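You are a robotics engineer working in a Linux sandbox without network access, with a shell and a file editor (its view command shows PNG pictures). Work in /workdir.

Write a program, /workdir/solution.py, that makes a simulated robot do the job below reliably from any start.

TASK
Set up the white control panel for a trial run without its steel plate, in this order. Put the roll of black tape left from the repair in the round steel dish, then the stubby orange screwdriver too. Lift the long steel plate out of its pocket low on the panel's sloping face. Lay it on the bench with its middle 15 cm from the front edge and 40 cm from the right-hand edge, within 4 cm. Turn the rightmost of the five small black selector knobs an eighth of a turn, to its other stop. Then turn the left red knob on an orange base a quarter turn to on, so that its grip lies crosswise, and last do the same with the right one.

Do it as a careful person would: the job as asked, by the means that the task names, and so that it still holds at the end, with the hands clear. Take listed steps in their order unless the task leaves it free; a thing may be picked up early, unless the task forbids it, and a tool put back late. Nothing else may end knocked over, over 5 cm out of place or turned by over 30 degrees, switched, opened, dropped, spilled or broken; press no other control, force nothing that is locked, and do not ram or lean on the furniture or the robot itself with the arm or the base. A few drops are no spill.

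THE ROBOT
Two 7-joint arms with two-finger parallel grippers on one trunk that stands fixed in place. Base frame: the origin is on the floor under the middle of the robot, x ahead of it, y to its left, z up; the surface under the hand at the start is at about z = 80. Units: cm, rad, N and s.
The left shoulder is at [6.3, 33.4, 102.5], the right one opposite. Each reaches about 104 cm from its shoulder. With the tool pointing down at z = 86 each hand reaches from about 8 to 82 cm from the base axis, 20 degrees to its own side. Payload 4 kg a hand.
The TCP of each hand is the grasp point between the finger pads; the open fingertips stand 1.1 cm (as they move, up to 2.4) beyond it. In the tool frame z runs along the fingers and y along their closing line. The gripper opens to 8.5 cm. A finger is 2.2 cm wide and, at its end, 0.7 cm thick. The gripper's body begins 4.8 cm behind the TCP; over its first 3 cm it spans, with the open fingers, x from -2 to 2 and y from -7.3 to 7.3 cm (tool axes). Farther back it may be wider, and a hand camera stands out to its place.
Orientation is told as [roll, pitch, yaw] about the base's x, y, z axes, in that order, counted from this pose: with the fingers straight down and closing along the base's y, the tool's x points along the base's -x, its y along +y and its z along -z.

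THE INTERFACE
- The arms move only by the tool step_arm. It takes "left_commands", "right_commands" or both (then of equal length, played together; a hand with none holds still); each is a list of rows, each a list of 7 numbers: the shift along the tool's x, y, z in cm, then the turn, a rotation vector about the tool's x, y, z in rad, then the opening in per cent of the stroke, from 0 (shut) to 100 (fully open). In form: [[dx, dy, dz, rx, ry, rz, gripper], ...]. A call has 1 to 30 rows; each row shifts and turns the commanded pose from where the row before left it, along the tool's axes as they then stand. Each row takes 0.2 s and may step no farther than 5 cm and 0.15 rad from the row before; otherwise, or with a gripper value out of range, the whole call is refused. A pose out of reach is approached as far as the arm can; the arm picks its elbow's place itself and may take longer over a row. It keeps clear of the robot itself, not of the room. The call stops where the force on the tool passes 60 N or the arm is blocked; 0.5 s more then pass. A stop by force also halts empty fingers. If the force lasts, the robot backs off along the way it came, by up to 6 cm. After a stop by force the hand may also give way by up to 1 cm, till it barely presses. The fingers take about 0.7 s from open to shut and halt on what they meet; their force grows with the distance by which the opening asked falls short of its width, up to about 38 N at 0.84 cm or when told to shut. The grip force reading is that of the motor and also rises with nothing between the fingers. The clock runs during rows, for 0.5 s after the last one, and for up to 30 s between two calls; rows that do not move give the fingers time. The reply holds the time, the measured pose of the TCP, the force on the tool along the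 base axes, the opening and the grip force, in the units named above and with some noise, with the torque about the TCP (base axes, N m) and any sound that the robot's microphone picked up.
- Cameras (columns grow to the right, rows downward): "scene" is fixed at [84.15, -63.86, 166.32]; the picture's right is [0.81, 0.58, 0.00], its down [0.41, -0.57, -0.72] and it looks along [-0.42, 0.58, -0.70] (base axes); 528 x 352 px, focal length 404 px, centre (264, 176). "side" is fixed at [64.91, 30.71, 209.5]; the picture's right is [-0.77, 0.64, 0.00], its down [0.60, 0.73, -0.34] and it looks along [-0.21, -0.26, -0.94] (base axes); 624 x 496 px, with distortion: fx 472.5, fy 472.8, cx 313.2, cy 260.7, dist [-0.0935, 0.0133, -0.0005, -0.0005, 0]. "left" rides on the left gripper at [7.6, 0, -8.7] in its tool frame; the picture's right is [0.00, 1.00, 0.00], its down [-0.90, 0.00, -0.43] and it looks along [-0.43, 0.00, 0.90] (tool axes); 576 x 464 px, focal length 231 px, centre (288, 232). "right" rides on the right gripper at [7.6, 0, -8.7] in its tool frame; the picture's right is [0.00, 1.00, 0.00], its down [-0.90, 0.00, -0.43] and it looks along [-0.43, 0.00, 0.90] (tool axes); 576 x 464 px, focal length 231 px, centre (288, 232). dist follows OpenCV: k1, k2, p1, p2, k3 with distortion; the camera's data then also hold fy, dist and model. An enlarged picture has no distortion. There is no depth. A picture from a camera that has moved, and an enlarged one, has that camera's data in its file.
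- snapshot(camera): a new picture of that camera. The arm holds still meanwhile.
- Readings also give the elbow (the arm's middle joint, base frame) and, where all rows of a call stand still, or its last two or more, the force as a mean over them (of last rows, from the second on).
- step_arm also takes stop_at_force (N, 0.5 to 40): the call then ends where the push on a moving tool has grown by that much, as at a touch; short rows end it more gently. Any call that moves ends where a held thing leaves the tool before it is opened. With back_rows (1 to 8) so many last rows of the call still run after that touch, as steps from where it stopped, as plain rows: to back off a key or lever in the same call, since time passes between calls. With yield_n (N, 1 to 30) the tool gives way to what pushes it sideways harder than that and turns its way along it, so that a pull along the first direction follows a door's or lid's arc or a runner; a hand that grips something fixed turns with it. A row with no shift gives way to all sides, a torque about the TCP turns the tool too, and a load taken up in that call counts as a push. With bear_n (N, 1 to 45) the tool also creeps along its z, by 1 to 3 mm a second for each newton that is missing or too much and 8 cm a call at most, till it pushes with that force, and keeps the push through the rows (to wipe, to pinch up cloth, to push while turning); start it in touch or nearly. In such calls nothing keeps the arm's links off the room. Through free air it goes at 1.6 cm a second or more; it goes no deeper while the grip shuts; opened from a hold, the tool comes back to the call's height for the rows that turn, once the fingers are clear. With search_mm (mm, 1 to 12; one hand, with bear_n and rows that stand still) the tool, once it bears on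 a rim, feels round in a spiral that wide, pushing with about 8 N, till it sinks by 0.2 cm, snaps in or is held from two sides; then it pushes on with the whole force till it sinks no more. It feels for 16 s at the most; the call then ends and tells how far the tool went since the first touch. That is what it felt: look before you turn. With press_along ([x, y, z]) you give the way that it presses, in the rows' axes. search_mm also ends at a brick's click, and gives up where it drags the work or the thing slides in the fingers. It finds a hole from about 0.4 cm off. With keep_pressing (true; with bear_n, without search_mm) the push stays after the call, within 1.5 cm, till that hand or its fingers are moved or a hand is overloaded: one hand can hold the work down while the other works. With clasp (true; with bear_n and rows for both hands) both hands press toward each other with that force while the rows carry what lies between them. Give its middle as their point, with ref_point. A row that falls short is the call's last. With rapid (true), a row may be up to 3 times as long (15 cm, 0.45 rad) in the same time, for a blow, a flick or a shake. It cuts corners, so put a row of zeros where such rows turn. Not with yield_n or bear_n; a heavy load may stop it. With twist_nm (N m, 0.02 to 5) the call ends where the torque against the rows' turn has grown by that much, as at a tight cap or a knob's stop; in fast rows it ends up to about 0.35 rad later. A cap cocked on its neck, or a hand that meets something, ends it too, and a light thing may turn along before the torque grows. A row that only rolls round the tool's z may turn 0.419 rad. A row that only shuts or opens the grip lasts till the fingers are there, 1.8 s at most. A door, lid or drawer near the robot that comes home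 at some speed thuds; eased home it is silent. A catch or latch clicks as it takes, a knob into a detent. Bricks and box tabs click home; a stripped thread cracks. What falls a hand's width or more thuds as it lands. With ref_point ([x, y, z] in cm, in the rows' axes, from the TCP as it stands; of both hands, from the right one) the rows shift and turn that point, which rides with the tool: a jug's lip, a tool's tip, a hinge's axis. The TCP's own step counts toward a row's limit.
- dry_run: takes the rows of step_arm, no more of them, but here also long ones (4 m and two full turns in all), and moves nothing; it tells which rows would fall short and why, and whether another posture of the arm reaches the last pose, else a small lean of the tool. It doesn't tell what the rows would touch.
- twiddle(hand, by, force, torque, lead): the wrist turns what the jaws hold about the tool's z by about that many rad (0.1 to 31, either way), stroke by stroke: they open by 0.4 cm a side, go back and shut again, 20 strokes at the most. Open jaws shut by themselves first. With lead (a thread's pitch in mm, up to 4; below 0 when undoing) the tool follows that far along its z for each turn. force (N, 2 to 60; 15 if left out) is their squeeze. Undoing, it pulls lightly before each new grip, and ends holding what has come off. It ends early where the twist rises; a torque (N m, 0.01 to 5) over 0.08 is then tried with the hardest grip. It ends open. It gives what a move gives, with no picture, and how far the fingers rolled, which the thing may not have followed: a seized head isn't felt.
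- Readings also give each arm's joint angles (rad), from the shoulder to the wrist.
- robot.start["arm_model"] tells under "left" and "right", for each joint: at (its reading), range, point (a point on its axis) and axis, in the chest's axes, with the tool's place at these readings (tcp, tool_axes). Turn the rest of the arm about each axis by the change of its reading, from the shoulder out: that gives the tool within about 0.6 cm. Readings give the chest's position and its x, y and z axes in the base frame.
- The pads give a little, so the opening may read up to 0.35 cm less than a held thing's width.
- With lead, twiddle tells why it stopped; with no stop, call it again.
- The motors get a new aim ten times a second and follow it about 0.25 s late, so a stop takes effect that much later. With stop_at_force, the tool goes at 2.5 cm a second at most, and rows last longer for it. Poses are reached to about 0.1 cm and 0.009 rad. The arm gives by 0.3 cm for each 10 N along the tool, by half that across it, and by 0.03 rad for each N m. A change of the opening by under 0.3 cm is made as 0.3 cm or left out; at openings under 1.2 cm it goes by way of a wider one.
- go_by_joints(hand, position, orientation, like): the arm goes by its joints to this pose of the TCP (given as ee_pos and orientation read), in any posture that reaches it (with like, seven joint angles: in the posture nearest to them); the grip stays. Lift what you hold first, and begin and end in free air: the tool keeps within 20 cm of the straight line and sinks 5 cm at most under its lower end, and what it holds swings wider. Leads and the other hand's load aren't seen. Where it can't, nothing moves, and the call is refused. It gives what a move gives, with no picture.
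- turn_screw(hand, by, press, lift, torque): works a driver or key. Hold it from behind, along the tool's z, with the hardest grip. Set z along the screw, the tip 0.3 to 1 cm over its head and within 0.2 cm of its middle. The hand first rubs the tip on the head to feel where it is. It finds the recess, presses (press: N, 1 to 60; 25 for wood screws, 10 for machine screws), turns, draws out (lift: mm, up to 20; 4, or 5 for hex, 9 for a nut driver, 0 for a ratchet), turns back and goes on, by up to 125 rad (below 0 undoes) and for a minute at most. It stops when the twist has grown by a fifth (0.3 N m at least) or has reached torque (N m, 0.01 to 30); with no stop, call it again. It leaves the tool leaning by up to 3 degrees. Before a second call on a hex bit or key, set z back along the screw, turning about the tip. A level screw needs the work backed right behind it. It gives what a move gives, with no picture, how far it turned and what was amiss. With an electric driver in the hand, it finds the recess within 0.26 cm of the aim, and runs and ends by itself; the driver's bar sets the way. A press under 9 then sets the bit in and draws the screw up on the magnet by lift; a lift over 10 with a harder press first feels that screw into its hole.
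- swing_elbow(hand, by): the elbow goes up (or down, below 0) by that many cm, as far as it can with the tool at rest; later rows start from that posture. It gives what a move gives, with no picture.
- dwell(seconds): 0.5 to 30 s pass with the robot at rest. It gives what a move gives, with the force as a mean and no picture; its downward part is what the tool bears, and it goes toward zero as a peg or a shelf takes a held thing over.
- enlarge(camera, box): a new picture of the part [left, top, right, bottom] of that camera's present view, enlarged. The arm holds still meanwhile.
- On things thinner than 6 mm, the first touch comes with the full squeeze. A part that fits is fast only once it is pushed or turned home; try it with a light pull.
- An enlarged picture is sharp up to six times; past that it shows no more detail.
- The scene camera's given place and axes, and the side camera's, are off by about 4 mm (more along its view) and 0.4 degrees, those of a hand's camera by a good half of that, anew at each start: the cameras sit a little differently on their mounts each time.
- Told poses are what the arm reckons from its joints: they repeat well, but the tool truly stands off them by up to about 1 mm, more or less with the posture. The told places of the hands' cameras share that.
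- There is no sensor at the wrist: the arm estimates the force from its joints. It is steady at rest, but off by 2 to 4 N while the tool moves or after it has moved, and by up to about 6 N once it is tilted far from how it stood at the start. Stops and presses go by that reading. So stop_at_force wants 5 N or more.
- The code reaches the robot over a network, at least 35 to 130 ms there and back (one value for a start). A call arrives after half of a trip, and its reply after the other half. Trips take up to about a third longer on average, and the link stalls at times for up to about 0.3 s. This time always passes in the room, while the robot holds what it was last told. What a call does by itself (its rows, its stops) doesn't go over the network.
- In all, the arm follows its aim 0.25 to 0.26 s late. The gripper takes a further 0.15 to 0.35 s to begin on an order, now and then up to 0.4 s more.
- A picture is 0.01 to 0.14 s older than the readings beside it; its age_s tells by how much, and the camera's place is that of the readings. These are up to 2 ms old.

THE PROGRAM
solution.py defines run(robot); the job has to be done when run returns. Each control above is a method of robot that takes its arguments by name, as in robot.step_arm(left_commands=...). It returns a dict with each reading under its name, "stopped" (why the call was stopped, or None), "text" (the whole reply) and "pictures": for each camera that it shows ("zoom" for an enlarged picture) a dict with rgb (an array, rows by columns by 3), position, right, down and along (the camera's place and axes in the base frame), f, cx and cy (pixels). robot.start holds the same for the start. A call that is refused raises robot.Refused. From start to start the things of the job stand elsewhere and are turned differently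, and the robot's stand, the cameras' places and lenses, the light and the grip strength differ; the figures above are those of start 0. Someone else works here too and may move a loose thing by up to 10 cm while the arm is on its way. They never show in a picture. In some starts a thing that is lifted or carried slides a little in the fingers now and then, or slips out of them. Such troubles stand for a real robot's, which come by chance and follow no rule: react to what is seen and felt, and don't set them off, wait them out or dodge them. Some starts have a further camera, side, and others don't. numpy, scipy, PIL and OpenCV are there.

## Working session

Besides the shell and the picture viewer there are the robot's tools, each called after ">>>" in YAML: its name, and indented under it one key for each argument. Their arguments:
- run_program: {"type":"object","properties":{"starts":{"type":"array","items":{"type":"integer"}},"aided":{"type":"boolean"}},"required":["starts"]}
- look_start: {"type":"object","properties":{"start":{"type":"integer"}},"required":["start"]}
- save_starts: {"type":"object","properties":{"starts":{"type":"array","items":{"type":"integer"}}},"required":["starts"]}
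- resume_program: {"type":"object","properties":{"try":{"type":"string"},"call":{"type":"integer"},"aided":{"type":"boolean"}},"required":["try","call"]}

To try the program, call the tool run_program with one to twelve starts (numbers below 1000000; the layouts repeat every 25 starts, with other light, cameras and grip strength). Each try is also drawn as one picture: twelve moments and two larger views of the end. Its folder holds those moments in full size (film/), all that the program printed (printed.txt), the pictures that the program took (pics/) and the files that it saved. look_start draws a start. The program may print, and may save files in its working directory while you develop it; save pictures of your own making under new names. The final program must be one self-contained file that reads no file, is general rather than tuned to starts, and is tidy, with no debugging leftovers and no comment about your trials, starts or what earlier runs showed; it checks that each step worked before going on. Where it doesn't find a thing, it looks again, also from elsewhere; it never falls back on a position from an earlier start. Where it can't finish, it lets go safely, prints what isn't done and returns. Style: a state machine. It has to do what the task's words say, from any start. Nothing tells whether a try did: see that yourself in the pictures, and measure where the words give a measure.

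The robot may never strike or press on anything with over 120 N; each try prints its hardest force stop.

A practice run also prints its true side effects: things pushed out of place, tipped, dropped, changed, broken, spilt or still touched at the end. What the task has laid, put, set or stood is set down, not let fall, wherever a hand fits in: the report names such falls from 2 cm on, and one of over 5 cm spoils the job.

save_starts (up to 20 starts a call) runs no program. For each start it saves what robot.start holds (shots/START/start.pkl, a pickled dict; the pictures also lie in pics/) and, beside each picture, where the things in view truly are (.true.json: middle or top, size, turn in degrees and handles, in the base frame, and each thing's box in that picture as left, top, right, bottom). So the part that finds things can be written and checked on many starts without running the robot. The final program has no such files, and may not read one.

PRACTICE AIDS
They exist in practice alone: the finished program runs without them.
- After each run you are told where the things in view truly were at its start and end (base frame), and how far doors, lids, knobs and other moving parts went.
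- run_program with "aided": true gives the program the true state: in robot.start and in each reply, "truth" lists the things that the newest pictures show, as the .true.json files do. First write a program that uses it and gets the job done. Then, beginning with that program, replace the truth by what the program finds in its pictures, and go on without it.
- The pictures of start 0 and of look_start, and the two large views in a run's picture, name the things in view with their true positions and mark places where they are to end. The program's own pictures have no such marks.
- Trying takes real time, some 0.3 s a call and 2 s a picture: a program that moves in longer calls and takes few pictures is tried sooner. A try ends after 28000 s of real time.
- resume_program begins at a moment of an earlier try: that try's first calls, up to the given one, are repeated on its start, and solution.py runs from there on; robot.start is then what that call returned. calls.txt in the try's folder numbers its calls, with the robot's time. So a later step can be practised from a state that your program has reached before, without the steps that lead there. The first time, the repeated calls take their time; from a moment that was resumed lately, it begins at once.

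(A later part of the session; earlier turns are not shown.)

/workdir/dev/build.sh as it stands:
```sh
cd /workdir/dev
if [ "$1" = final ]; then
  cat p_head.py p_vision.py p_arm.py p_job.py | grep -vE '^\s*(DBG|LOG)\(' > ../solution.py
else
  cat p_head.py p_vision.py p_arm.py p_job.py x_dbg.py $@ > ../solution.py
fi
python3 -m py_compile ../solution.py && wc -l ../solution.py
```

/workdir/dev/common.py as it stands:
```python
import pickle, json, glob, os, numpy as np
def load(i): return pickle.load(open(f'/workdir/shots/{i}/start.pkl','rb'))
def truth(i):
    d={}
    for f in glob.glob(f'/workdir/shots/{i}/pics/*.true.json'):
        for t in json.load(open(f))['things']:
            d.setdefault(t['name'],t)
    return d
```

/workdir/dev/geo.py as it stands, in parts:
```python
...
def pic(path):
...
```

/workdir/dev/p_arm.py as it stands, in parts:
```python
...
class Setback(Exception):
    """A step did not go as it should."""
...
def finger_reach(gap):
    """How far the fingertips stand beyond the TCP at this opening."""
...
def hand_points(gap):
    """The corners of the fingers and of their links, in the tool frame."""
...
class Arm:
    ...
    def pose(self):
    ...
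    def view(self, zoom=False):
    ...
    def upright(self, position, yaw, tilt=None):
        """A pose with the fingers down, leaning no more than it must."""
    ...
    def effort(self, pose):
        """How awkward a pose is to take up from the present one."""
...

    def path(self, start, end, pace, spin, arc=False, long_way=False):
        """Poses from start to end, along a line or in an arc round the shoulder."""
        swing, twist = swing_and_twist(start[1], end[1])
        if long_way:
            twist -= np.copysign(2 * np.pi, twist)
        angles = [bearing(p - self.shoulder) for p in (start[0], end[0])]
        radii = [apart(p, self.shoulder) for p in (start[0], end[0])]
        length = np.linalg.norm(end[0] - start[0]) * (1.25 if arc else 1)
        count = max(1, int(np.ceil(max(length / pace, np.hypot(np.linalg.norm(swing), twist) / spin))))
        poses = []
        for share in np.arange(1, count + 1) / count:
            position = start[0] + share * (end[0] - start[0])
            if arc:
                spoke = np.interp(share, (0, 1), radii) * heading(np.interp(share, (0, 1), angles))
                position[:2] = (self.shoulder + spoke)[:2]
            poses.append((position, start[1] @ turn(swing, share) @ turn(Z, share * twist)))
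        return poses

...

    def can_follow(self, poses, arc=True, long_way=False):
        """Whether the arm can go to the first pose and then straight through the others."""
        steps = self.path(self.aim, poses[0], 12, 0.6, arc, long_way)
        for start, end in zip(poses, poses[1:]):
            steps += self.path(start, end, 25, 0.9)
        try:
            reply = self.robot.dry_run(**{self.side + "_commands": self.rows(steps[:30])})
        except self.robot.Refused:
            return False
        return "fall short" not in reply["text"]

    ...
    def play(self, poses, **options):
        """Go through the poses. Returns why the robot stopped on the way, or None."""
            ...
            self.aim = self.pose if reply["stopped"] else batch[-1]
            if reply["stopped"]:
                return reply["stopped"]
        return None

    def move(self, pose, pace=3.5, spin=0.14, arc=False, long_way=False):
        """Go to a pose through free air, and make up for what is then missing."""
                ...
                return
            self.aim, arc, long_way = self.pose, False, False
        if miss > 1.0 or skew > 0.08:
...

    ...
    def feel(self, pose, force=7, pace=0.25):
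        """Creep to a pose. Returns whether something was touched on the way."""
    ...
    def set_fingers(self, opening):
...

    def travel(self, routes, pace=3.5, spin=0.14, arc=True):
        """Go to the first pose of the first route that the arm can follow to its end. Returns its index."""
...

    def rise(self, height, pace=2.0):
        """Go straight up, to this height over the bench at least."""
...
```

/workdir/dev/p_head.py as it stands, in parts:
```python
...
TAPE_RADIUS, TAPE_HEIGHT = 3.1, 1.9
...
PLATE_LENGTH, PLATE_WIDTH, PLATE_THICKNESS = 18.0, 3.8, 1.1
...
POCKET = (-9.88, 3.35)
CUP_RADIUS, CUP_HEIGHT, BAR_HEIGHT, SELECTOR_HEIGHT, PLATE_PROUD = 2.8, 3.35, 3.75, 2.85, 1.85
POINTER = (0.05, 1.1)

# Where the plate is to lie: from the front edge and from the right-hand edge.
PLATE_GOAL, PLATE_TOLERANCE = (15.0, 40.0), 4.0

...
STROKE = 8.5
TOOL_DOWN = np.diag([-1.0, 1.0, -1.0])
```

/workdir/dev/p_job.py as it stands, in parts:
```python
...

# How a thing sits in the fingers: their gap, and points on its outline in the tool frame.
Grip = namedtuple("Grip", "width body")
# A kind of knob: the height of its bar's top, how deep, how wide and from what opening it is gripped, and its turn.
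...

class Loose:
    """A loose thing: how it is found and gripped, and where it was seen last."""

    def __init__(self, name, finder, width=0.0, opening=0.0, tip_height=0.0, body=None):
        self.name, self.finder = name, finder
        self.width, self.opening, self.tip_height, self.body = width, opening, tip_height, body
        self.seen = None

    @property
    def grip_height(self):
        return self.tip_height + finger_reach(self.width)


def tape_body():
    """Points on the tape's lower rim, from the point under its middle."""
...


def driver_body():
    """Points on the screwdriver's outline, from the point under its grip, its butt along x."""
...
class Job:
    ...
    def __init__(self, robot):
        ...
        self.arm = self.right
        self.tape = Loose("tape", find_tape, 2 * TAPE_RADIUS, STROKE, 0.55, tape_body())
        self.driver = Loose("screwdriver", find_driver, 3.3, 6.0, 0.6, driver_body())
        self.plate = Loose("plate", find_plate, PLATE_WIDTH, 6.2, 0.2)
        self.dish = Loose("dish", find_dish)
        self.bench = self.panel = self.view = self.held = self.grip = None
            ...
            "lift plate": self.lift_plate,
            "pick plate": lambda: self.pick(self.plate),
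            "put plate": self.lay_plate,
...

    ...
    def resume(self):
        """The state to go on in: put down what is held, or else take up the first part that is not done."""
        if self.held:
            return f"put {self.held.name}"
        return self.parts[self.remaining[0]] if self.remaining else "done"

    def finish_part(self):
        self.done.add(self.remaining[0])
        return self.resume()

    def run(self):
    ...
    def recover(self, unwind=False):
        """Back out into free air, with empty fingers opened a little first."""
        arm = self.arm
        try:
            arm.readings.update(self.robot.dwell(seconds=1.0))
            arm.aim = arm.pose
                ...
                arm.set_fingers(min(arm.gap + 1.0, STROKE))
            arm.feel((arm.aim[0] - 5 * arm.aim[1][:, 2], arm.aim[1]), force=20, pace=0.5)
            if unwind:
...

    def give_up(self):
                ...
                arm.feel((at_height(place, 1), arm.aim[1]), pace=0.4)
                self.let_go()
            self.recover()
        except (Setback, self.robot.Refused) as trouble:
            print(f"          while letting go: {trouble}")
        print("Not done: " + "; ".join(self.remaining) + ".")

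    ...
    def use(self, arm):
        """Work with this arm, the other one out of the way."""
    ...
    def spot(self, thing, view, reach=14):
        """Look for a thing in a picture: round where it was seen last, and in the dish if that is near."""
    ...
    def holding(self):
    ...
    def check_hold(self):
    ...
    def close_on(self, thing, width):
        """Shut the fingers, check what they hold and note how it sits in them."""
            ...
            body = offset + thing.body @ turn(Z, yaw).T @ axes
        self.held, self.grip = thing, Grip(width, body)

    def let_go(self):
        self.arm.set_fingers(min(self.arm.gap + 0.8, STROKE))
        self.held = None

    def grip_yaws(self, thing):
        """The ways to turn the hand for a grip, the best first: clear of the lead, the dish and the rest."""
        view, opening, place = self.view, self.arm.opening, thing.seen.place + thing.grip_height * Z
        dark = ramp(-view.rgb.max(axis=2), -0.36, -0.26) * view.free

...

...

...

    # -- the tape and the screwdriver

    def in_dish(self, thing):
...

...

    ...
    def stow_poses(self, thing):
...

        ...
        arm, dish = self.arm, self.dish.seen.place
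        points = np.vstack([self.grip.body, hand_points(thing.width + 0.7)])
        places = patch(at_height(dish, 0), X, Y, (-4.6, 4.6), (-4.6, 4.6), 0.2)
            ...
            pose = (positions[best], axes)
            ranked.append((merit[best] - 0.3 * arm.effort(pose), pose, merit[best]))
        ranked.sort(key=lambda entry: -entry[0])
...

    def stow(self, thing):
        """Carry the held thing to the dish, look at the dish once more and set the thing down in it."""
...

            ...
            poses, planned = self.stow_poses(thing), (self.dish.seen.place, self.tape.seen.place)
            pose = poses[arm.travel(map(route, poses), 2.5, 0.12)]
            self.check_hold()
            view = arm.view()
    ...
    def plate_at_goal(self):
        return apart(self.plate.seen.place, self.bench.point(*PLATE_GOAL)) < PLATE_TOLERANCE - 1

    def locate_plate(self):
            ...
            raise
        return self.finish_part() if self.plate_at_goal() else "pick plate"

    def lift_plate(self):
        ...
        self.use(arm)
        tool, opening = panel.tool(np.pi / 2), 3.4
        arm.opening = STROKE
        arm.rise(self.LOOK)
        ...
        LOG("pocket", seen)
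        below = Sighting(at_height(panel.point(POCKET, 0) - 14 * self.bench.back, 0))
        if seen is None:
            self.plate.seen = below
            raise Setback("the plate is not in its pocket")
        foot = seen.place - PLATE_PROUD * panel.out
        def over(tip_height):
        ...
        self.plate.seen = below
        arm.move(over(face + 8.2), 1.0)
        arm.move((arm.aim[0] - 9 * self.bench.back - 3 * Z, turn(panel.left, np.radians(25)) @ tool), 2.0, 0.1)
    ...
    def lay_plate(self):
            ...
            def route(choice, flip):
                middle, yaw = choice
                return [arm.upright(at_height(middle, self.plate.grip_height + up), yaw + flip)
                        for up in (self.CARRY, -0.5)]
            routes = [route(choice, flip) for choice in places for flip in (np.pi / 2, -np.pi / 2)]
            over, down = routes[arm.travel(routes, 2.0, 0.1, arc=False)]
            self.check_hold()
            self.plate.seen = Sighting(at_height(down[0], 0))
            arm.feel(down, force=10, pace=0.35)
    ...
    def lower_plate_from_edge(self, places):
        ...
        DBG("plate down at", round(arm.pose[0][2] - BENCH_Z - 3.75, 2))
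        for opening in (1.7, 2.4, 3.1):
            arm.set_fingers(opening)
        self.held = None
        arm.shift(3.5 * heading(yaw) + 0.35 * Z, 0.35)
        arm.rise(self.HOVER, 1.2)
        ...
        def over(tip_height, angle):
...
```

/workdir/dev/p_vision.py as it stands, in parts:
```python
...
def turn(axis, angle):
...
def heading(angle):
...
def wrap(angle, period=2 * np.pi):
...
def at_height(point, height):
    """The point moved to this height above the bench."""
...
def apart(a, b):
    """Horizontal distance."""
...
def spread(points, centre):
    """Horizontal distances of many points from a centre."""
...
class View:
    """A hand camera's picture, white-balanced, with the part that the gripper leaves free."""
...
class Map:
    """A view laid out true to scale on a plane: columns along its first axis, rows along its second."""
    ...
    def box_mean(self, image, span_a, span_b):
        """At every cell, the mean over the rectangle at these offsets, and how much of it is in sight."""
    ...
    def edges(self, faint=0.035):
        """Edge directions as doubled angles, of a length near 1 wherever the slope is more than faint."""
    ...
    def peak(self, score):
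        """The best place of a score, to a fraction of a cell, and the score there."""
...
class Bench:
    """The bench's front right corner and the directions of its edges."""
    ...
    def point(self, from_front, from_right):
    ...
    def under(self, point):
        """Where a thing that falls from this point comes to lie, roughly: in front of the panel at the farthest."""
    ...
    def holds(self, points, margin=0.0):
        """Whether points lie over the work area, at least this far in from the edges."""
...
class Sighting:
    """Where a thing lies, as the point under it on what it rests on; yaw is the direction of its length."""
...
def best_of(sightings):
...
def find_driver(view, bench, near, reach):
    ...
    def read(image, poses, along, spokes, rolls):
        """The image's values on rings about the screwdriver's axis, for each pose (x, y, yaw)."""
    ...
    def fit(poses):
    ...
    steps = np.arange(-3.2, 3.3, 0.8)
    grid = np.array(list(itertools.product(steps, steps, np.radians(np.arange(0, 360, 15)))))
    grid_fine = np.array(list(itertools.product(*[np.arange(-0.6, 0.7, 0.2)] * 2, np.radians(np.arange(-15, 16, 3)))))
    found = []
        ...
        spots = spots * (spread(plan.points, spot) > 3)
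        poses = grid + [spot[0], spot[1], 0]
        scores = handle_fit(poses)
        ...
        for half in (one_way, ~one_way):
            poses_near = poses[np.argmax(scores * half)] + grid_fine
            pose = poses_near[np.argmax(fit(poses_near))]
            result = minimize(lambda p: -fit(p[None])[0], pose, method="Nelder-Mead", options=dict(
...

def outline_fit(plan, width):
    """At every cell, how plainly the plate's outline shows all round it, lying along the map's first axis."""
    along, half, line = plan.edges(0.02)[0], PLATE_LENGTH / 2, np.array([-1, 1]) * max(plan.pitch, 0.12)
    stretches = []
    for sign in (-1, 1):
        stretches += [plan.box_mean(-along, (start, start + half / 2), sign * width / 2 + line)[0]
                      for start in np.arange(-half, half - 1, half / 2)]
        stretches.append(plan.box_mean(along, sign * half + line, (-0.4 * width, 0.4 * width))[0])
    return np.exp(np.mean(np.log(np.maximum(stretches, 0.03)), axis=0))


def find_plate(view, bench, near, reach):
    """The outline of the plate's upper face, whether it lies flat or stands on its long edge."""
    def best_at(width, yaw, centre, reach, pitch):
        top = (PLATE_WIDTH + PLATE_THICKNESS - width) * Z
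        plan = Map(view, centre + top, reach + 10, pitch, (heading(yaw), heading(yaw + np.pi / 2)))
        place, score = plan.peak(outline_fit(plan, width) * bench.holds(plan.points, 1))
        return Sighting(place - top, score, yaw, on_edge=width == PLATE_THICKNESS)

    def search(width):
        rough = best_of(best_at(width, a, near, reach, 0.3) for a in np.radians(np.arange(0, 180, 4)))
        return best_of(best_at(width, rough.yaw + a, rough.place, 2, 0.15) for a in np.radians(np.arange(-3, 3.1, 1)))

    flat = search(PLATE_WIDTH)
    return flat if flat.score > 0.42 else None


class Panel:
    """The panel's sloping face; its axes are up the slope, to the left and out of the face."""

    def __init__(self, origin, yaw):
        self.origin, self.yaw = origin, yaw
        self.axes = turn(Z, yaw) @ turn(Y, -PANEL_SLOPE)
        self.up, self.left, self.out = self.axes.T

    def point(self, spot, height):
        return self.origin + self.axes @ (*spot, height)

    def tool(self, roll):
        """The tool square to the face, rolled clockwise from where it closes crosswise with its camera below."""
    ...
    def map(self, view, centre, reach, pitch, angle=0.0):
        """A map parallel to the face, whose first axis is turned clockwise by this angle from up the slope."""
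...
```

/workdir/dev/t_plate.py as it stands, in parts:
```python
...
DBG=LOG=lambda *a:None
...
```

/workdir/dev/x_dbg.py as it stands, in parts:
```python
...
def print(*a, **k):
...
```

View /tmp/a.png

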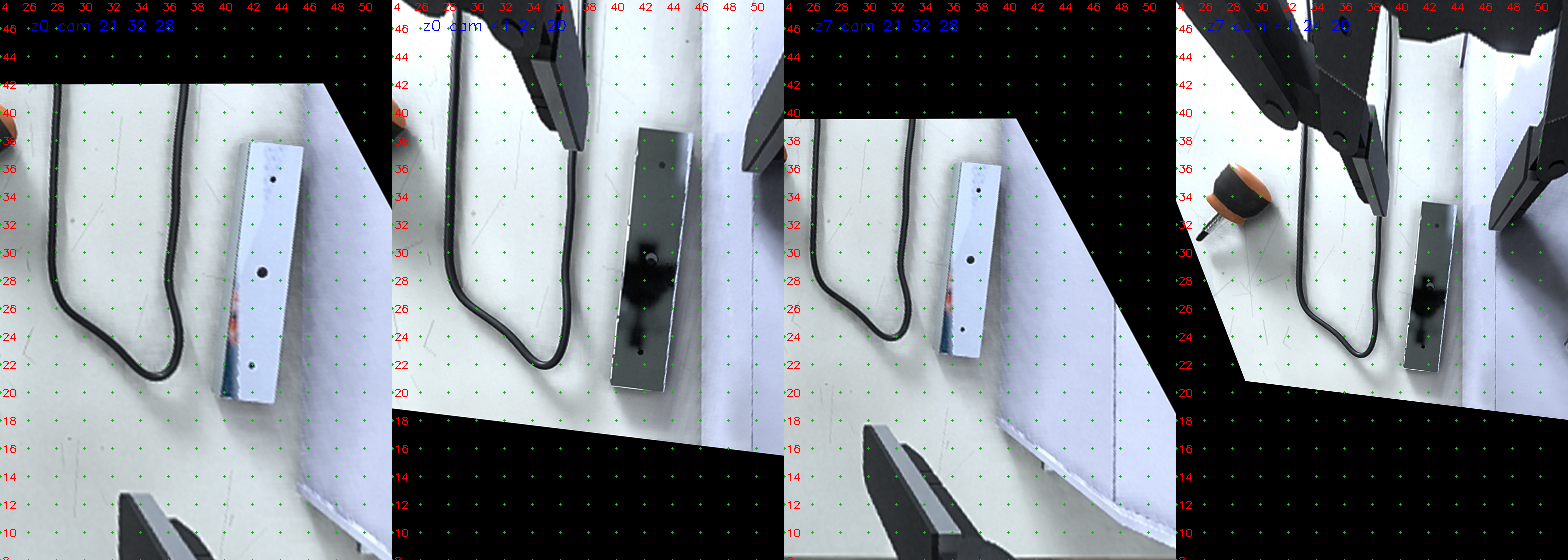

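```bash
cd /workdir; printf 'def run(robot):\n    robot.dwell(seconds=0.5)\n    raise SystemError("probe only")\n' > solution.py
```

```text
(no output)
```

>>> resume_program:
  try: "011_start15"
  call: 21

```text
start 15: the program crashed; ended at 35 s after 1 calls; force stops 0; side effects: none; picture: runs/014_start15/film.png
truly, at the start (base frame, cm): insulating tape middle [28.4, 17.8, 80.9], turned 11.0 degrees; steel parts dish middle [35.2, -25.6, 82.1], turned -67.0 degrees; stubby screwdriver middle [39.8, -0.3, 81.6], turned -63.0 degrees; steel armature plate middle [73.6, -15.1, 92.0], turned -90.0 degrees; bench front strip top [37.0, 12.0, 80.0], turned -90.0 degrees; fifth selector knob middle [85.0, -23.2, 105.3], turned to 0.0 degrees (shut 0.0, open 45.0); left isolator knob middle [79.0, -14.3, 100.6], turned to 0.0 degrees (shut 0.0, open 90.0); right isolator knob middle [79.1, -22.6, 100.6], turned to 0.0 degrees (shut 0.0, open 90.0)
truly, at the end (base frame, cm): insulating tape middle [32.4, 14.0, 80.9], turned 11.0 degrees; steel parts dish middle [35.2, -25.6, 82.1], turned -67.0 degrees; stubby screwdriver middle [39.8, -0.3, 81.6], turned -63.0 degrees; steel armature plate middle [73.6, -15.1, 92.0], turned -90.0 degrees; bench front strip top [37.0, 12.0, 80.0], turned -90.0 degrees; fifth selector knob middle [85.0, -23.2, 105.3], turned to 0.0 degrees (shut 0.0, open 45.0); left isolator knob middle [79.0, -14.3, 100.6], turned to 0.0 degrees (shut 0.0, open 90.0); right isolator knob middle [79.1, -22.6, 100.6], turned to 0.0 degrees (shut 0.0, open 90.0); mains lead connector middle [52.8, 24.4, 81.0], turned 0.0 degrees; mains lead middle [56.9, 11.6, 80.5]; bolt middle [32.0, 74.0, 80.9], turned -20.0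 degrees; wing nut middle [40.0, 73.5, 81.0], turned -40.0 degrees; nut middle [46.0, 72.0, 80.4], turned -80.0 degrees; sponge middle [55.0, 65.0, 81.6]; duster cloth middle [37.2, 91.8, 80.1], its own corners [[25.4, 102.5, 80.1], [26.4, 80.7, 80.2], [48.4, 81.6, 80.2], [47.4, 103.3, 80.1]], 100% lying open; bench socket knob middle [62.0, 47.5, 83.2], turned to 45.0 degrees (shut -45.0, open 45.0)
truly, parts that move: fifth selector knob turns from 0 (shut) to 45 (open) degrees: 0 at the start, 0 to 0 on the way, 0 at the end; left isolator knob turns from 0 (shut) to 90 (open) degrees: 0 at the start, 0 to 0 on the way, 0 at the end; right isolator knob turns from 0 (shut) to 90 (open) degrees: 0 at the start, 0 to 0 on the way, 0 at the end; bench socket knob turns from -45 (shut) to 45 (open) degrees: 45 at the start, 45 to 45 on the way, 45 at the end
Traceback (most recent call last):
  File "solution.py", line 3, in run
    raise SystemError("probe only")
SystemError: probe only
```

```bash
cd /workdir; cp -r dev dev_bak2; python - <<'E'
def sub(p, pairs):
    s=open(p).read()
    for a,b in pairs:
        assert s.count(a)==1,(p,s.count(a),a)
        s=s.replace(a,b)
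    open(p,'w').write(s)

sub('dev/p_head.py',[("POINTER = (0.05, 1.1)\n",'''POINTER = (0.05, 1.1)
# The front right corner of the panel's foot, as (back, left) on the bench from the same point.
PANEL_CORNER = (-11.0, -12.5)
''')])

sub('dev/p_vision.py',[
("    grid = np.array(list(itertools.product(steps, steps, np.radians(np.arange(0, 360, 15)))))\n    grid_fine = np.array(list(itertools.product(*[np.arange(-0.6, 0.7, 0.2)] * 2, np.radians(np.arange(-15, 16, 3)))))",
 "    coarse = np.array(list(itertools.product(steps, steps, np.radians(np.arange(0, 360, 15)))))\n    fine = np.array(list(itertools.product(steps / 5, steps / 5, np.radians(np.arange(-15, 16, 3)))))"),
("poses = grid + [spot[0], spot[1], 0]","poses = coarse + [spot[0], spot[1], 0]"),
("            poses_near = poses[np.argmax(scores * half)] + grid_fine\n            pose = poses_near[np.argmax(fit(poses_near))]",
 "            nearby = poses[np.argmax(scores * half)] + fine\n            pose = nearby[np.argmax(fit(nearby))]"),
("    flat = search(PLATE_WIDTH)\n    return flat if flat.score > 0.42 else None",
 "    flat, standing = search(PLATE_WIDTH), search(PLATE_THICKNESS)\n    DBG('flat/edge', round(flat.score, 2), flat.place.round(1), round(standing.score, 2), standing.place.round(1))\n    return best_of([flat if flat.score > 0.42 else None, standing if standing.score > 0.6 else None])"),
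("        self.up, self.left, self.out = self.axes.T\n",
 "        self.up, self.left, self.out = self.axes.T\n        self.back = heading(yaw)\n        self.corner = at_height(origin + PANEL_CORNER[0] * self.back + PANEL_CORNER[1] * self.left, 0)\n"),
('''    def tool(self, roll):''','''    def crowds(self, place):
        """Whether a place on the bench is too close in front of the panel for a hand to come down on it."""
        return (place - self.corner) @ self.back > -6.8 and (place - self.corner) @ self.left > -3.5

    def tool(self, roll):'''),
])

sub('dev/p_arm.py',[
('''    def path(self, start, end, pace, spin, arc=False, long_way=False):
        """Poses from start to end, along a line or in an arc round the shoulder."""''',
'''    def path(self, start, end, pace, spin, arc=None, long_way=False):
        """Poses from start to end: along a line, or in an arc round the shoulder that bulges by `arc` cm."""'''),
("        length = np.linalg.norm(end[0] - start[0]) * (1.25 if arc else 1)\n",
 "        length = np.linalg.norm(end[0] - start[0])\n        if arc is not None:\n            length = 1.25 * length + 2 * abs(arc)\n"),
('''            if arc:
                spoke = np.interp(share, (0, 1), radii) * heading(np.interp(share, (0, 1), angles))
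                position[:2] = (self.shoulder + spoke)[:2]
''','''            if arc is not None:
                radius = np.interp(share, (0, 1), radii) + arc * np.sin(np.pi * share)
                position[:2] = (self.shoulder + radius * heading(np.interp(share, (0, 1), angles)))[:2]
'''),
("def can_follow(self, poses, arc=True, long_way=False):","def can_follow(self, poses, arc, long_way):"),
('''            if reply["stopped"]:
                return reply["stopped"]
''','''            if reply["stopped"] and "left the tool" in reply["stopped"]:
                raise Setback(f"the {self.side} hand has lost what it held")
            if reply["stopped"]:
                return reply["stopped"]
'''),
("def move(self, pose, pace=3.5, spin=0.14, arc=False, long_way=False):","def move(self, pose, pace=3.5, spin=0.14, arc=None, long_way=False):"),
("self.aim, arc, long_way = self.pose, False, False","self.aim, arc, long_way = self.pose, None, False"),
("def travel(self, routes, pace=3.5, spin=0.14, arc=True):","def travel(self, routes, pace=3.5, spin=0.14, arc=0.0):"),
])

s=open('dev/p_job.py').read()
def between(a,b): return s[s.index(a):s.index(b)]
sub('dev/p_job.py',[
("# How a thing sits in the fingers: their gap, and points on its outline in the tool frame.\n",
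'''# How a thing is taken: the fingers' gap on it, their opening before, and their tips' height over what it rests on.
Grasp = namedtuple("Grasp", "width opening tip_height")
TAPE_ACROSS, DRIVER_HANDLE = Grasp(2 * TAPE_RADIUS, STROKE, 0.55), Grasp(3.3, 6.0, 0.6)
PLATE_EDGES, PLATE_FACES = Grasp(PLATE_WIDTH, 5.8, 0.2), Grasp(PLATE_THICKNESS, 3.4, 2.5)
# How a thing sits in the fingers: their gap, and points on its outline in the tool frame.
'''),
(between("class Loose:","def tape_body"),'''class Loose:
    """A loose thing: how it is found and taken, where it was seen last and whether the hand has set it down."""

    def __init__(self, name, finder, grasp=None, body=None):
        self.name, self.finder, self.grasp, self.body = name, finder, grasp, body
        self.seen, self.set_down = None, False


def grip_height(grasp):
    """The height of the TCP over what a thing rests on, when the fingers hold it."""
    return grasp.tip_height + finger_reach(grasp.width)


'''),
(between('        self.tape = Loose("tape"','        self.dish = Loose('),'''        self.tape = Loose("tape", find_tape, TAPE_ACROSS, tape_body())
        self.driver = Loose("screwdriver", find_driver, DRIVER_HANDLE, driver_body())
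        self.plate = Loose("plate", find_plate, PLATE_EDGES)
'''),
('            "pick plate": lambda','            "slide plate": self.slide_plate,\n            "pick plate": lambda'),
(between("            arm.readings.update(self.robot.dwell","            arm.feel((arm.aim[0] - 5 *"),'''            if self.held:
                arm.set_fingers(0)
                if not self.holding():
                    self.held.seen, self.held = Sighting(self.bench.under(arm.pose[0])), None
            if not self.held:
                arm.set_fingers(min(arm.gap + 1.0, STROKE))
            arm.aim = arm.pose
'''),
("        self.held, self.grip = thing, Grip(width, body)\n","        self.held, self.grip, thing.set_down = thing, Grip(width, body), False\n"),
('''    def let_go(self):
        self.arm.set_fingers(min(self.arm.gap + 0.8, STROKE))
        self.held = None
''','''    def let_go(self):
        thing, self.held = self.held, None
        self.arm.set_fingers(min(self.arm.gap + 0.8, STROKE))
        thing.set_down = True
'''),
("    def grip_yaws(self, thing):","    def grip_yaws(self, thing, grasp):"),
("thing.seen.place + thing.grip_height * Z\n        dark","thing.seen.place + grip_height(grasp) * Z\n        dark"),
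(between("        arm = self.arm\n        arm.opening = thing.width + 1.2","    # -- the tape and the screwdriver"),
'''        arm, grasp = self.arm, PLATE_FACES if thing.seen.on_edge else thing.grasp
        arm.opening = grasp.width + 1.2 if self.in_dish(thing) else grasp.opening

        def route(yaw):
            place = thing.seen.place
            return [arm.upright(place + 2.5 * heading(yaw) + self.HOVER * Z, yaw),
                    arm.upright(place + (grip_height(grasp) + 4.2) * Z, yaw),
                    arm.upright(place + grip_height(grasp) * Z, yaw)]

        yaws, expected = self.grip_yaws(thing, grasp), thing.seen
        yaw = yaws[arm.travel(map(route, yaws))]
        if not self.spot(thing, arm.view()) and thing is not self.plate:  # the plate may mirror the lamp from here
            raise Setback(f"the {thing.name} is no longer to be seen")
        if apart(thing.seen.place, expected.place) > 1.5 or thing.seen.on_edge != expected.on_edge:
            raise Setback(f"the {thing.name} is no longer where it was")
        if thing is not self.tape:
            yaw += wrap(thing.seen.yaw - yaw, np.pi)
        _, above, grip = route(yaw)
        arm.move(above, 2.0)
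        if arm.feel(grip, pace=0.4) and arm.pose[0][2] > grip[0][2] + 0.6:
            raise Setback(f"the fingers met something over the {thing.name}")
        self.close_on(thing, grasp.width)
        arm.move(arm.upright(grip[0] + self.CARRY * Z, yaw), 1.0)
        self.check_hold()
        return self.resume()

'''.replace("arm.upright(grip[0] + self.CARRY * Z, yaw)","arm.upright(at_height(grip[0], grip_height(grasp) + self.CARRY), yaw)")),
("hand_points(thing.width + 0.7)","hand_points(self.grip.width + 0.7)"),
(between("            ranked.append((merit[best]","    def stow(self, thing):"),'''            ranked.append((0.3 * arm.effort(pose) - merit[best], pose))
        return [pose for _, pose in sorted(ranked, key=lambda entry: entry[0])]

    def detour(self, target):
        """The bulge of a carry that keeps the held thing over the bench and does not lead it over the screwdriver."""
        arm = self.arm

        def risk(bulge):
            track = np.array([pose[0] for pose in arm.path(arm.aim, (target, arm.aim[1]), 1.0, 1.0, bulge)])
            close = np.maximum(6.5 - spread(track, self.driver.seen.place), 0) * (self.held is not self.driver)
            return close.sum() + 3 * np.sum(~self.bench.holds(track, 4)) + 0.2 * abs(bulge)

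        return min((0.0, 3.0, -3.0, 6.0, -6.0, 9.0, -9.0, 12.0), key=risk)

'''),
("            pose = poses[arm.travel(map(route, poses), 2.5, 0.12)]\n",
 "            DBG('bulge', self.detour(route(poses[0])[0][0]))\n            pose = poses[arm.travel(map(route, poses), 2.5, 0.12, self.detour(route(poses[0])[0][0]))]\n"),
('''        return apart(self.plate.seen.place, self.bench.point(*PLATE_GOAL)) < PLATE_TOLERANCE - 1
''','''        seen = self.plate.seen
        return not seen.on_edge and apart(seen.place, self.bench.point(*PLATE_GOAL)) < PLATE_TOLERANCE - 1
'''),
('''        return self.finish_part() if self.plate_at_goal() else "pick plate"
''','''        if self.plate.set_down and self.plate_at_goal():
            return self.finish_part()
        return "slide plate" if self.panel.crowds(self.plate.seen.place) else "pick plate"

    def slide_plate(self):
        """Press two fingertips on a plate that lies close to the panel, and draw it along and clear of the corner."""
        arm, panel, seen = self.right, self.panel, self.plate.seen
        self.use(arm)
        arm.opening = STROKE
        beyond = seen.place - ((seen.place - panel.corner) @ panel.left + 2.0) * panel.left
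        clear = panel.corner - 2.0 * panel.left - 10.0 * panel.back

        def touching(middle, yaw, height):
            tool = turn(Z, yaw) @ turn(Y, np.radians(-20)) @ TOOL_DOWN
            return at_height(middle, height) - tool @ (1.1, 0, finger_reach(STROKE)), tool

        yaw = panel.yaw + wrap(seen.yaw + np.pi / 2 - panel.yaw, np.pi)
        top = PLATE_WIDTH if seen.on_edge else PLATE_THICKNESS
        stations = [(seen.place, yaw), (beyond, panel.yaw), (clear, panel.yaw)]
        arm.travel([[touching(seen.place, yaw, 15)] + [touching(*station, top) for station in stations]])
        arm.move(touching(seen.place, yaw, top + 2.5), 2.0)
        if not arm.feel(touching(seen.place, yaw, top - 0.5)):
            raise Setback("the fingers did not meet the plate")
        pressed = top + arm.pose[0][2] - touching(seen.place, yaw, top)[0][2] - 0.4
        DBG("pressed", pressed)
        for station in stations:
            if arm.play(arm.path(arm.aim, touching(*station, pressed), 0.8, 0.03)):
                raise Setback("the plate is caught")
            DBG("force", arm.readings["right_ft_force"])
        self.plate.seen = Sighting(clear)
        arm.rise(self.HOVER)
        return self.resume()
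'''),
("        tool, opening = panel.tool(np.pi / 2), 3.4\n","        tool, opening = panel.tool(np.pi / 2), PLATE_FACES.opening\n"),
('''        below = Sighting(at_height(panel.point(POCKET, 0) - 14 * self.bench.back, 0))
        if seen is None:
            self.plate.seen = below
''','''        self.plate.seen = Sighting(self.bench.under(panel.point(POCKET, 0)))
        if seen is None:
'''),
("        self.plate.seen = below\n        arm.move(over(face + 8.2)","        arm.move(over(face + 8.2)"),
("self.plate.grip_height + up","grip_height(PLATE_EDGES) + up"),
("routes[arm.travel(routes, 2.0, 0.1, arc=False)]","routes[arm.travel(routes, 2.0, 0.1, arc=None)]"),
("2.0, 0.1, arc=False)]\n        self.check_hold()\n        self.plate.seen = Sighting(middle)","2.0, 0.1, arc=None)]\n        self.check_hold()\n        self.plate.seen = Sighting(middle)"),
('''        for opening in (1.7, 2.4, 3.1):
            arm.set_fingers(opening)
        self.held = None
''','''        self.let_go()
        for opening in (2.4, 3.1):
            arm.set_fingers(opening)
'''),
])
E
sh dev/build.sh; grep -h "~ pocket" runs/01[013]_*/dbg.txt | sed 's/.*], //' | sort | uniq -c | head -5;  grep -h "plate down" runs/01[013]_*/dbg.txt | awk '{print $5}' | sort -n | tr '\n' ' '; grep -h "face at" runs/01[013]_*/dbg.txt | awk '{print $4}' | sort -n | tr '\n' ' '; cat dev/t_plate.py | head -40
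```

```text
1427 ../solution.py
      1 0.69, 0)
      2 0.73, 0)
      1 0.74, 0)
      2 0.76, 0)
      5 0.77, 0)
-0.1 -0.1 -0.08 -0.08 -0.08 -0.07 -0.07 -0.06 -0.06 -0.05 -0.05 -0.05 -0.05 -0.04 -0.04 -0.03 -0.03 -0.03 0.02 0.03 0.07 0.08 0.12 0.18 0.18 0.18 0.28 0.32 0.03 0.07 0.11 0.11 0.12 0.17 0.18 0.25 0.25 0.27 0.27 0.27 0.31 0.34 0.37 0.38 0.42 0.44 0.45 0.45 0.45 0.48 0.5 0.5 0.5 0.57 0.59 0.69 from common import *
import geo,sys,time
DBG=LOG=lambda *a:None
exec(open('p_head.py').read()+open('p_vision.py').read())
runs={'009_start0':((14,-44),(29.1,-4.6),90),'009_start1':((19,-39),(32.6,1.2),90),'009_start2':((14,-39),(28.4,.7),90),'009_start3':((14,-39),(29.2,1.2),90),'007_start0':((14,-44),(29.9,-4.3),130)}
pos=[];neg=[]
for r,(c,p,first) in runs.items():
    b=Bench(np.array([*c,80.]),0)
    for f in sorted(glob.glob(f'/workdir/runs/{r}/pics/*.png')):
        n=os.path.basename(f)
        if not ('right' in n or 'left' in n) or n.startswith('000'): continue
        v=View(geo.pic(f),8.5)
        t=time.time()
        s=find_plate(v,b,b.point(20,36),30)
        vis=v.sees(np.array([[p[0],p[1]+d,81] for d in (-8,0,8)])).all()
        here=int(n[:3])>=first
        sc=s.score if s else 0
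        if here and vis:
            pos.append(sc); print(r,n,'POS',round(sc,2),None if s is None else ((s.place[:2]-p).round(1),round(np.degrees(s.yaw)),s.on_edge),'slant',round(apart(v.position,p)),round(time.time()-t,1))
        elif not here:
            neg.append(sc)
            if sc>0.25: print(r,n,'neg',round(sc,2),(s.place-b.corner).round(),round(np.degrees(s.yaw)),s.on_edge)
print(np.sort(pos).round(2),np.sort(neg)[-12:].round(2))
```

```bash
cd /workdir/dev; cat > t_edge.py <<'E'
from common import *
import geo,sys,time,re
from multiprocessing import Pool
LOG=lambda *a:None
last=[None]
def DBG(*a): last[0]=a
exec(open('p_head.py').read()+open('p_vision.py').read())
def corner(s):
    t=truth(s%25)['bench front strip']; c=t.get('centre') or t.get('top'); return np.array([c[0]-13,c[1]-56,80.])
cases={6:((53.3,-19.8),40),7:((48.1,2.9),40),3:((54.4,-10.2),40),4:((66.3,-14.9),40),5:((55.4,-9.8),40)}
jobs=[(f,s) for s in cases for f in sorted(glob.glob(f'/workdir/runs/012_start{s}/pics/*.png')) if re.search(r'(right|left)',f[-10:]) and int(os.path.basename(f)[:3])>=40]
neg=[(f,int(re.search(r'start(\d+)',f).group(1))) for r in ('013_start31','013_start39','013_start55','013_start63','011_start13','011_start20','012_start0','012_start2') for f in sorted(glob.glob(f'/workdir/runs/{r}/pics/*.png')) if re.search(r'(right|left)',f[-10:]) and 0<int(os.path.basename(f)[:3])<75]
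def go(j):
    f,s=j; b=Bench(corner(s),0); v=View(geo.pic(f),8.5); find_plate(v,b,b.point(24,36),30); return f,s,last[0],v.position,b.corner
with Pool(8) as p:
    for f,s,a,pos,c in p.map(go,jobs):
        t=np.array(cases[s][0]); print(s,os.path.basename(f),'flat',a[1],(a[2][:2]-t).round(1),'edge',a[3],(a[4][:2]-t).round(1),'cam',(pos-[*t,80]).round())
    r=p.map(go,neg)
    print(len(r))
    for k in (1,3):
        for f,s,a,pos,c in sorted(r,key=lambda x:-x[2][k])[:6]: print('neg',k,f[14:],a[k],(a[k+1]-c)[:2].round())
E
python t_edge.py
```

```text
6 042_right.png flat 0.3 [2.4 1. ] edge 0.91 [0.4 0. ] cam [-13.   3.  28.]
6 045_right.png flat 0.41 [1.9 1.9] edge 0.8 [0.4 0.1] cam [-1. -9. 28.]
6 049_right.png flat 0.41 [1.9 1.5] edge 0.74 [0.4 0. ] cam [ -3. -11.  41.]
6 052_right.png flat 0.37 [1.1 1.6] edge 0.58 [-5.1 27.9] cam [-3. 17. 41.]
6 062_left.png flat 0.4 [1.3 0. ] edge 0.87 [ 0.5 -0.2] cam [-21. -12.  42.]
6 066_left.png flat 0.3 [-4.1 35.3] edge 0.57 [-6.5 27.6] cam [-21.  15.  41.]
6 069_left.png flat 0.34 [-1.3 57.6] edge 0.4 [ 1.4 43.1] cam [-15.  41.  40.]
6 079_right.png flat 0.46 [ 1.9 -1.2] edge 0.51 [2.1 2.5] cam [-4.  3. 32.]
7 043_right.png flat 0.4 [0. 2.] edge 0.66 [0.1 0.2] cam [-11.   4.  28.]
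7 047_right.png flat 0.36 [-0.2  0.2] edge 0.72 [-0.4  0.2] cam [ 1. -8. 28.]
7 050_right.png flat 0.35 [0.4 1.4] edge 0.54 [-0.5 25.5] cam [ 1. 16. 41.]
7 054_right.png flat 0.3 [ 0.4 -0.4] edge 0.24 [-25.7 -21.3] cam [  2. -12.  41.]
7 057_right.png flat 0.4 [-0.2 -0.1] edge 0.86 [-0.2  0. ] cam [-15.  16.  41.]
7 061_right.png flat 0.3 [-27.3 -22.4] edge 0.37 [-28.1 -21.3] cam [-14. -12.  41.]
7 068_left.png flat 0.32 [ 2.9 55.7] edge 0.21 [-27.   19.2] cam [-9. 39. 41.]
7 079_right.png flat 0.28 [ 5.  -1.2] edge 0.47 [ 6.7 -0.2] cam [ 1.  1. 32.]
3 042_right.png flat 0.35 [-16.3   2.8] edge 0.19 [-38.1   1.8] cam [-19.   3.  28.]
3 046_right.png flat 0.38 [-2.5 -0.1] edge 0.38 [-14.1   5.2] cam [-7. -9. 28.]
3 049_right.png flat 0.86 [-0.1 -0.1] edge 0.45 [ 0.7 -0.7] cam [ -9. -10.  41.]
3 053_right.png flat 0.82 [-0.1  0.1] edge 0.46 [-3.   1.3] cam [ 3. -9. 28.]
3 056_right.png flat 0.83 [0.2 0. ] edge 0.38 [2.1 0.3] cam [-1.  5. 20.]
3 066_right.png flat 0.87 [0.3 0.1] edge 0.38 [ 1.3 -0.3] cam [-9. -2. 28.]
3 069_right.png flat 0.79 [0.1 0. ] edge 0.4 [1.3 2.5] cam [-1.  5. 20.]
4 041_right.png flat 0.82 [-0.4 -0.4] edge 0.51 [-7.5  3. ] cam [-21.   3.  28.]
4 046_right.png flat 0.75 [0.2 0. ] edge 0.51 [-4.3  1.8] cam [-1. -5. 20.]
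4 057_right.png flat 0.85 [0. 0.] edge 0.68 [ 0.3 -1.5] cam [-9. -4. 28.]
4 060_right.png flat 0.75 [0.4 0. ] edge 0.49 [-4.2  1.8] cam [-1. -5. 20.]
5 043_right.png flat 0.87 [-0.1  0.1] edge 0.58 [-3.3  0.5] cam [-20.   3.  28.]
5 047_right.png flat 0.85 [-0.1  0.2] edge 0.53 [ 1.9 -0.1] cam [-0.  5. 20.]
5 059_right.png flat 0.86 [-0.1  0.1] edge 0.58 [ 0.6 -0.5] cam [-9.  3. 28.]
5 062_right.png flat 0.79 [-0.1  0.1] edge 0.58 [ 2.  -0.1] cam [ 0.  5. 20.]
104
neg 1 011_start13/pics/018_left.png 0.35 [28. 64.]
neg 1 012_start0/pics/069_left.png 0.35 [32. 88.]
neg 1 013_start55/pics/001_right.png 0.34 [27. 63.]
neg 1 013_start63/pics/013_left.png 0.34 [28. 63.]
neg 1 012_start2/pics/065_left.png 0.34 [32. 88.]
neg 1 013_start55/pics/015_left.png 0.33 [28. 63.]
neg 3 013_start63/pics/025_left.png 0.6 [28. 58.]
neg 3 013_start63/pics/009_left.png 0.59 [28. 58.]
neg 3 012_start2/pics/061_left.png 0.59 [28. 57.]
neg 3 013_start31/pics/009_left.png 0.58 [27. 58.]
neg 3 013_start55/pics/015_left.png 0.58 [28. 58.]
neg 3 011_start13/pics/002_left.png 0.58 [27. 57.]
```

```bash
cd /workdir/dev; python - <<'E'
s=open('p_vision.py').read()
a=s[s.index("def outline_fit"):s.index("def find_plate")]
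b='''def outline_fit(plan, width):
    """At every cell, how plainly the plate's outline shows all round it, lying along the map's first axis.

    The narrower the outline, the more its ends count, for they tell it from a lead.
    """
    along, half, line = plan.edges(0.02)[0], PLATE_LENGTH / 2, np.array([-1, 1]) * max(plan.pitch, 0.12)
    stretches, weights = [], []
    for sign in (-1, 1):
        stretches += [plan.box_mean(-along, (start, start + half / 2), sign * width / 2 + line)[0]
                      for start in np.arange(-half, half - 1, half / 2)]
        stretches.append(plan.box_mean(along, sign * half + line, (-0.4 * width, 0.4 * width))[0])
        weights += [1, 1, 1, 1, PLATE_WIDTH / width]
    return np.exp(np.average(np.log(np.maximum(stretches, 0.03)), axis=0, weights=weights))


'''
open('p_vision.py','w').write(s.replace(a,b))
E
python t_edge.py | cut -c1-100 | grep -vE "^[345] .*(053|056|066|069|060|059|062)"
```

```text
6 042_right.png flat 0.3 [2.4 1. ] edge 0.89 [0.4 0. ] cam [-13.   3.  28.]
6 045_right.png flat 0.41 [1.9 1.9] edge 0.84 [0.4 0.1] cam [-1. -9. 28.]
6 049_right.png flat 0.41 [1.9 1.5] edge 0.72 [0.4 0. ] cam [ -3. -11.  41.]
6 052_right.png flat 0.37 [1.1 1.6] edge 0.74 [ 0.2 -0.1] cam [-3. 17. 41.]
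6 062_left.png flat 0.4 [1.3 0. ] edge 0.81 [ 0.4 -0.2] cam [-21. -12.  42.]
6 066_left.png flat 0.3 [-4.1 35.3] edge 0.38 [-6.5 27.6] cam [-21.  15.  41.]
6 069_left.png flat 0.34 [-1.3 57.6] edge 0.18 [-23.4  30.7] cam [-15.  41.  40.]
6 079_right.png flat 0.46 [ 1.9 -1.2] edge 0.75 [0.3 0.2] cam [-4.  3. 32.]
7 043_right.png flat 0.4 [0. 2.] edge 0.47 [1.9 0.4] cam [-11.   4.  28.]
7 047_right.png flat 0.36 [-0.2  0.2] edge 0.27 [-3.1  0.3] cam [ 1. -8. 28.]
7 050_right.png flat 0.35 [0.4 1.4] edge 0.6 [-0.1  0. ] cam [ 1. 16. 41.]
7 054_right.png flat 0.3 [ 0.4 -0.4] edge 0.39 [-16.5 -27.7] cam [  2. -12.  41.]
7 057_right.png flat 0.4 [-0.2 -0.1] edge 0.73 [-0.2  0.1] cam [-15.  16.  41.]
7 061_right.png flat 0.3 [-27.3 -22.4] edge 0.37 [-17.8 -28.4] cam [-14. -12.  41.]
7 068_left.png flat 0.32 [ 2.9 55.7] edge 0.24 [-28.   25.5] cam [-9. 39. 41.]
7 079_right.png flat 0.28 [ 5.  -1.2] edge 0.31 [ 6.3 -0.2] cam [ 1.  1. 32.]
3 042_right.png flat 0.35 [-16.3   2.8] edge 0.28 [-12.    0.6] cam [-19.   3.  28.]
3 046_right.png flat 0.38 [-2.5 -0.1] edge 0.35 [-0.5 -1.2] cam [-7. -9. 28.]
3 049_right.png flat 0.86 [-0.1 -0.1] edge 0.51 [ 0.4 -0.8] cam [ -9. -10.  41.]
4 041_right.png flat 0.82 [-0.4 -0.4] edge 0.41 [-5.9 -0.4] cam [-21.   3.  28.]
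4 046_right.png flat 0.75 [0.2 0. ] edge 0.46 [-12.7  -1.6] cam [-1. -5. 20.]
4 057_right.png flat 0.85 [0. 0.] edge 0.69 [ 0.3 -1.5] cam [-9. -4. 28.]
5 043_right.png flat 0.87 [-0.1  0.1] edge 0.38 [-4.5  0.7] cam [-20.   3.  28.]
5 047_right.png flat 0.85 [-0.1  0.2] edge 0.51 [ 1.9 -0.1] cam [-0.  5. 20.]
104
neg 1 011_start13/pics/018_left.png 0.35 [28. 64.]
neg 1 012_start0/pics/069_left.png 0.35 [32. 88.]
neg 1 013_start55/pics/001_right.png 0.34 [27. 63.]
neg 1 013_start63/pics/013_left.png 0.34 [28. 63.]
neg 1 012_start2/pics/065_left.png 0.34 [32. 88.]
neg 1 013_start55/pics/015_left.png 0.33 [28. 63.]
neg 3 013_start63/pics/038_left.png 0.45 [15. 11.]
neg 3 013_start39/pics/012_left.png 0.42 [26. 46.]
neg 3 013_start31/pics/047_left.png 0.4 [ 4. 19.]
neg 3 013_start39/pics/045_left.png 0.4 [27. 56.]
neg 3 013_start63/pics/025_left.png 0.39 [28. 58.]
neg 3 012_start0/pics/065_left.png 0.39 [28. 58.]
```

```bash
cd /workdir/dev; python - <<'E'
s=open('p_vision.py').read()
a=s[s.index("def find_plate"):s.index("class Panel:")]
b='''def find_plate(view, bench, near, reach):
    """The outline of the plate's upper face: flat or on its long edge, on the bare bench or lifted by a lead."""
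    def best_at(width, lift, yaw, centre, reach, pitch):
        top = (lift + PLATE_WIDTH + PLATE_THICKNESS - width) * Z
        plan = Map(view, centre + top, reach + 10, pitch, (heading(yaw), heading(yaw + np.pi / 2)))
        place, score = plan.peak(outline_fit(plan, width) * bench.holds(plan.points, 1))
        return Sighting(place - top, score, yaw, on_edge=width == PLATE_THICKNESS)

    best = None
    for posture in itertools.product((PLATE_WIDTH, PLATE_THICKNESS), (0.0, 0.6)):
        rough = best_of(best_at(*posture, a, near, reach, 0.3) for a in np.radians(np.arange(0, 180, 3)))
        best = best_of([best] + [best_at(*posture, rough.yaw + a, rough.place, 2, 0.15)
                                 for a in np.radians(np.arange(-3, 3.1, 1))])
        if best.score > 0.75:
            break
    DBG('plate', round(best.score, 2), best.place.round(1), best.on_edge)
    return best if best.score > 0.52 else None


'''
open('p_vision.py','w').write(s.replace(a,b))
s=open('t_edge.py').read()
s=s[:s.index('with Pool')]+'''with Pool(8) as p:
    t0=time.time()
    for f,s,a,pos,c in p.map(go,jobs):
        t=np.array(cases[s][0]); print(s,os.path.basename(f),a[1],(a[2][:2]-t).round(1),a[3],'cam',(pos-[*t,80]).round())
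    r=p.map(go,neg)
    for f,s,a,pos,c in sorted(r,key=lambda x:-x[2][1])[:6]: print('neg',f[14:],a[1],(a[2]-c)[:2].round(),a[3])
t0=time.time(); go(neg[0]); print(time.time()-t0)
'''
open('t_edge.py','w').write(s)
E
python t_edge.py | cut -c1-100 | grep -vE "^[345] .*(053|056|066|069|060|059|062)"
```

```text
Still running in the background as job /tmp/bash_jobs.1000/f2ddf7ee61ec (pid 3562).
```

```bash
nproc; uptime; ps aux --sort=-%cpu | head -5 | cut -c1-150; cat /tmp/bash_jobs.1000/f2ddf7ee61ec/stdout
```

```text
2
 23:16:44 up  2:17,  0 users,  load average: 8.16, 7.78, 5.72
USER       PID %CPU %MEM    VSZ   RSS TTY      STAT START   TIME COMMAND
```

```bash
cat /tmp/bash_jobs.1000/f2ddf7ee61ec/stdout
```

```text
6 042_right.png 0.7 [0.  0.1] True cam [-13.   3.  28.]
6 045_right.png 0.84 [0.4 0.1] True cam [-1. -9. 28.]
6 049_right.png 0.78 [0.3 0. ] True cam [ -3. -11.  41.]
6 052_right.png 0.84 [0.2 0.2] True cam [-3. 17. 41.]
6 062_left.png 0.82 [ 0.4 -0.2] True cam [-21. -12.  42.]
6 066_left.png 0.38 [-6.5 27.6] True cam [-21.  15.  41.]
6 069_left.png 0.34 [-2.2 58.5] False cam [-15.  41.  40.]
6 079_right.png 0.81 [0.3 0.2] True cam [-4.  3. 32.]
7 043_right.png 0.47 [1.4 0.2] True cam [-11.   4.  28.]
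7 047_right.png 0.77 [-0.4  0.2] True cam [ 1. -8. 28.]
7 050_right.png 0.69 [-0.1  0.2] True cam [ 1. 16. 41.]
7 054_right.png 0.41 [-16.2 -27.4] True cam [  2. -12.  41.]
7 057_right.png 0.88 [-0.4  0.3] True cam [-15.  16.  41.]
7 061_right.png 0.38 [-17.7 -28.1] True cam [-14. -12.  41.]
7 068_left.png 0.33 [ 2.9 55.6] False cam [-9. 39. 41.]
7 079_right.png 0.31 [ 6.3 -0.2] True cam [ 1.  1. 32.]
3 042_right.png 0.36 [-16.2   2.7] False cam [-19.   3.  28.]
3 046_right.png 0.42 [-2.6 -0.5] False cam [-7. -9. 28.]
3 049_right.png 0.87 [-0.1 -0.1] False cam [ -9. -10.  41.]
4 041_right.png 0.82 [-0.4 -0.4] False cam [-21.   3.  28.]
4 046_right.png 0.75 [0.2 0. ] False cam [-1. -5. 20.]
4 057_right.png 0.85 [0. 0.] False cam [-9. -4. 28.]
5 043_right.png 0.87 [-0.1  0.1] False cam [-20.   3.  28.]
5 047_right.png 0.85 [-0.1  0.2] False cam [-0.  5. 20.]
neg 011_start20/pics/034_left.png 0.48 [27. 50.] True
neg 013_start63/pics/038_left.png 0.46 [15. 11.] True
neg 013_start39/pics/012_left.png 0.42 [26. 46.] True
neg 013_start63/pics/064_left.png 0.42 [6. 9.] True
neg 011_start13/pics/054_left.png 0.41 [5. 7.] True
neg 011_start20/pics/047_left.png 0.41 [22. 12.] True
17.574352264404297
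```

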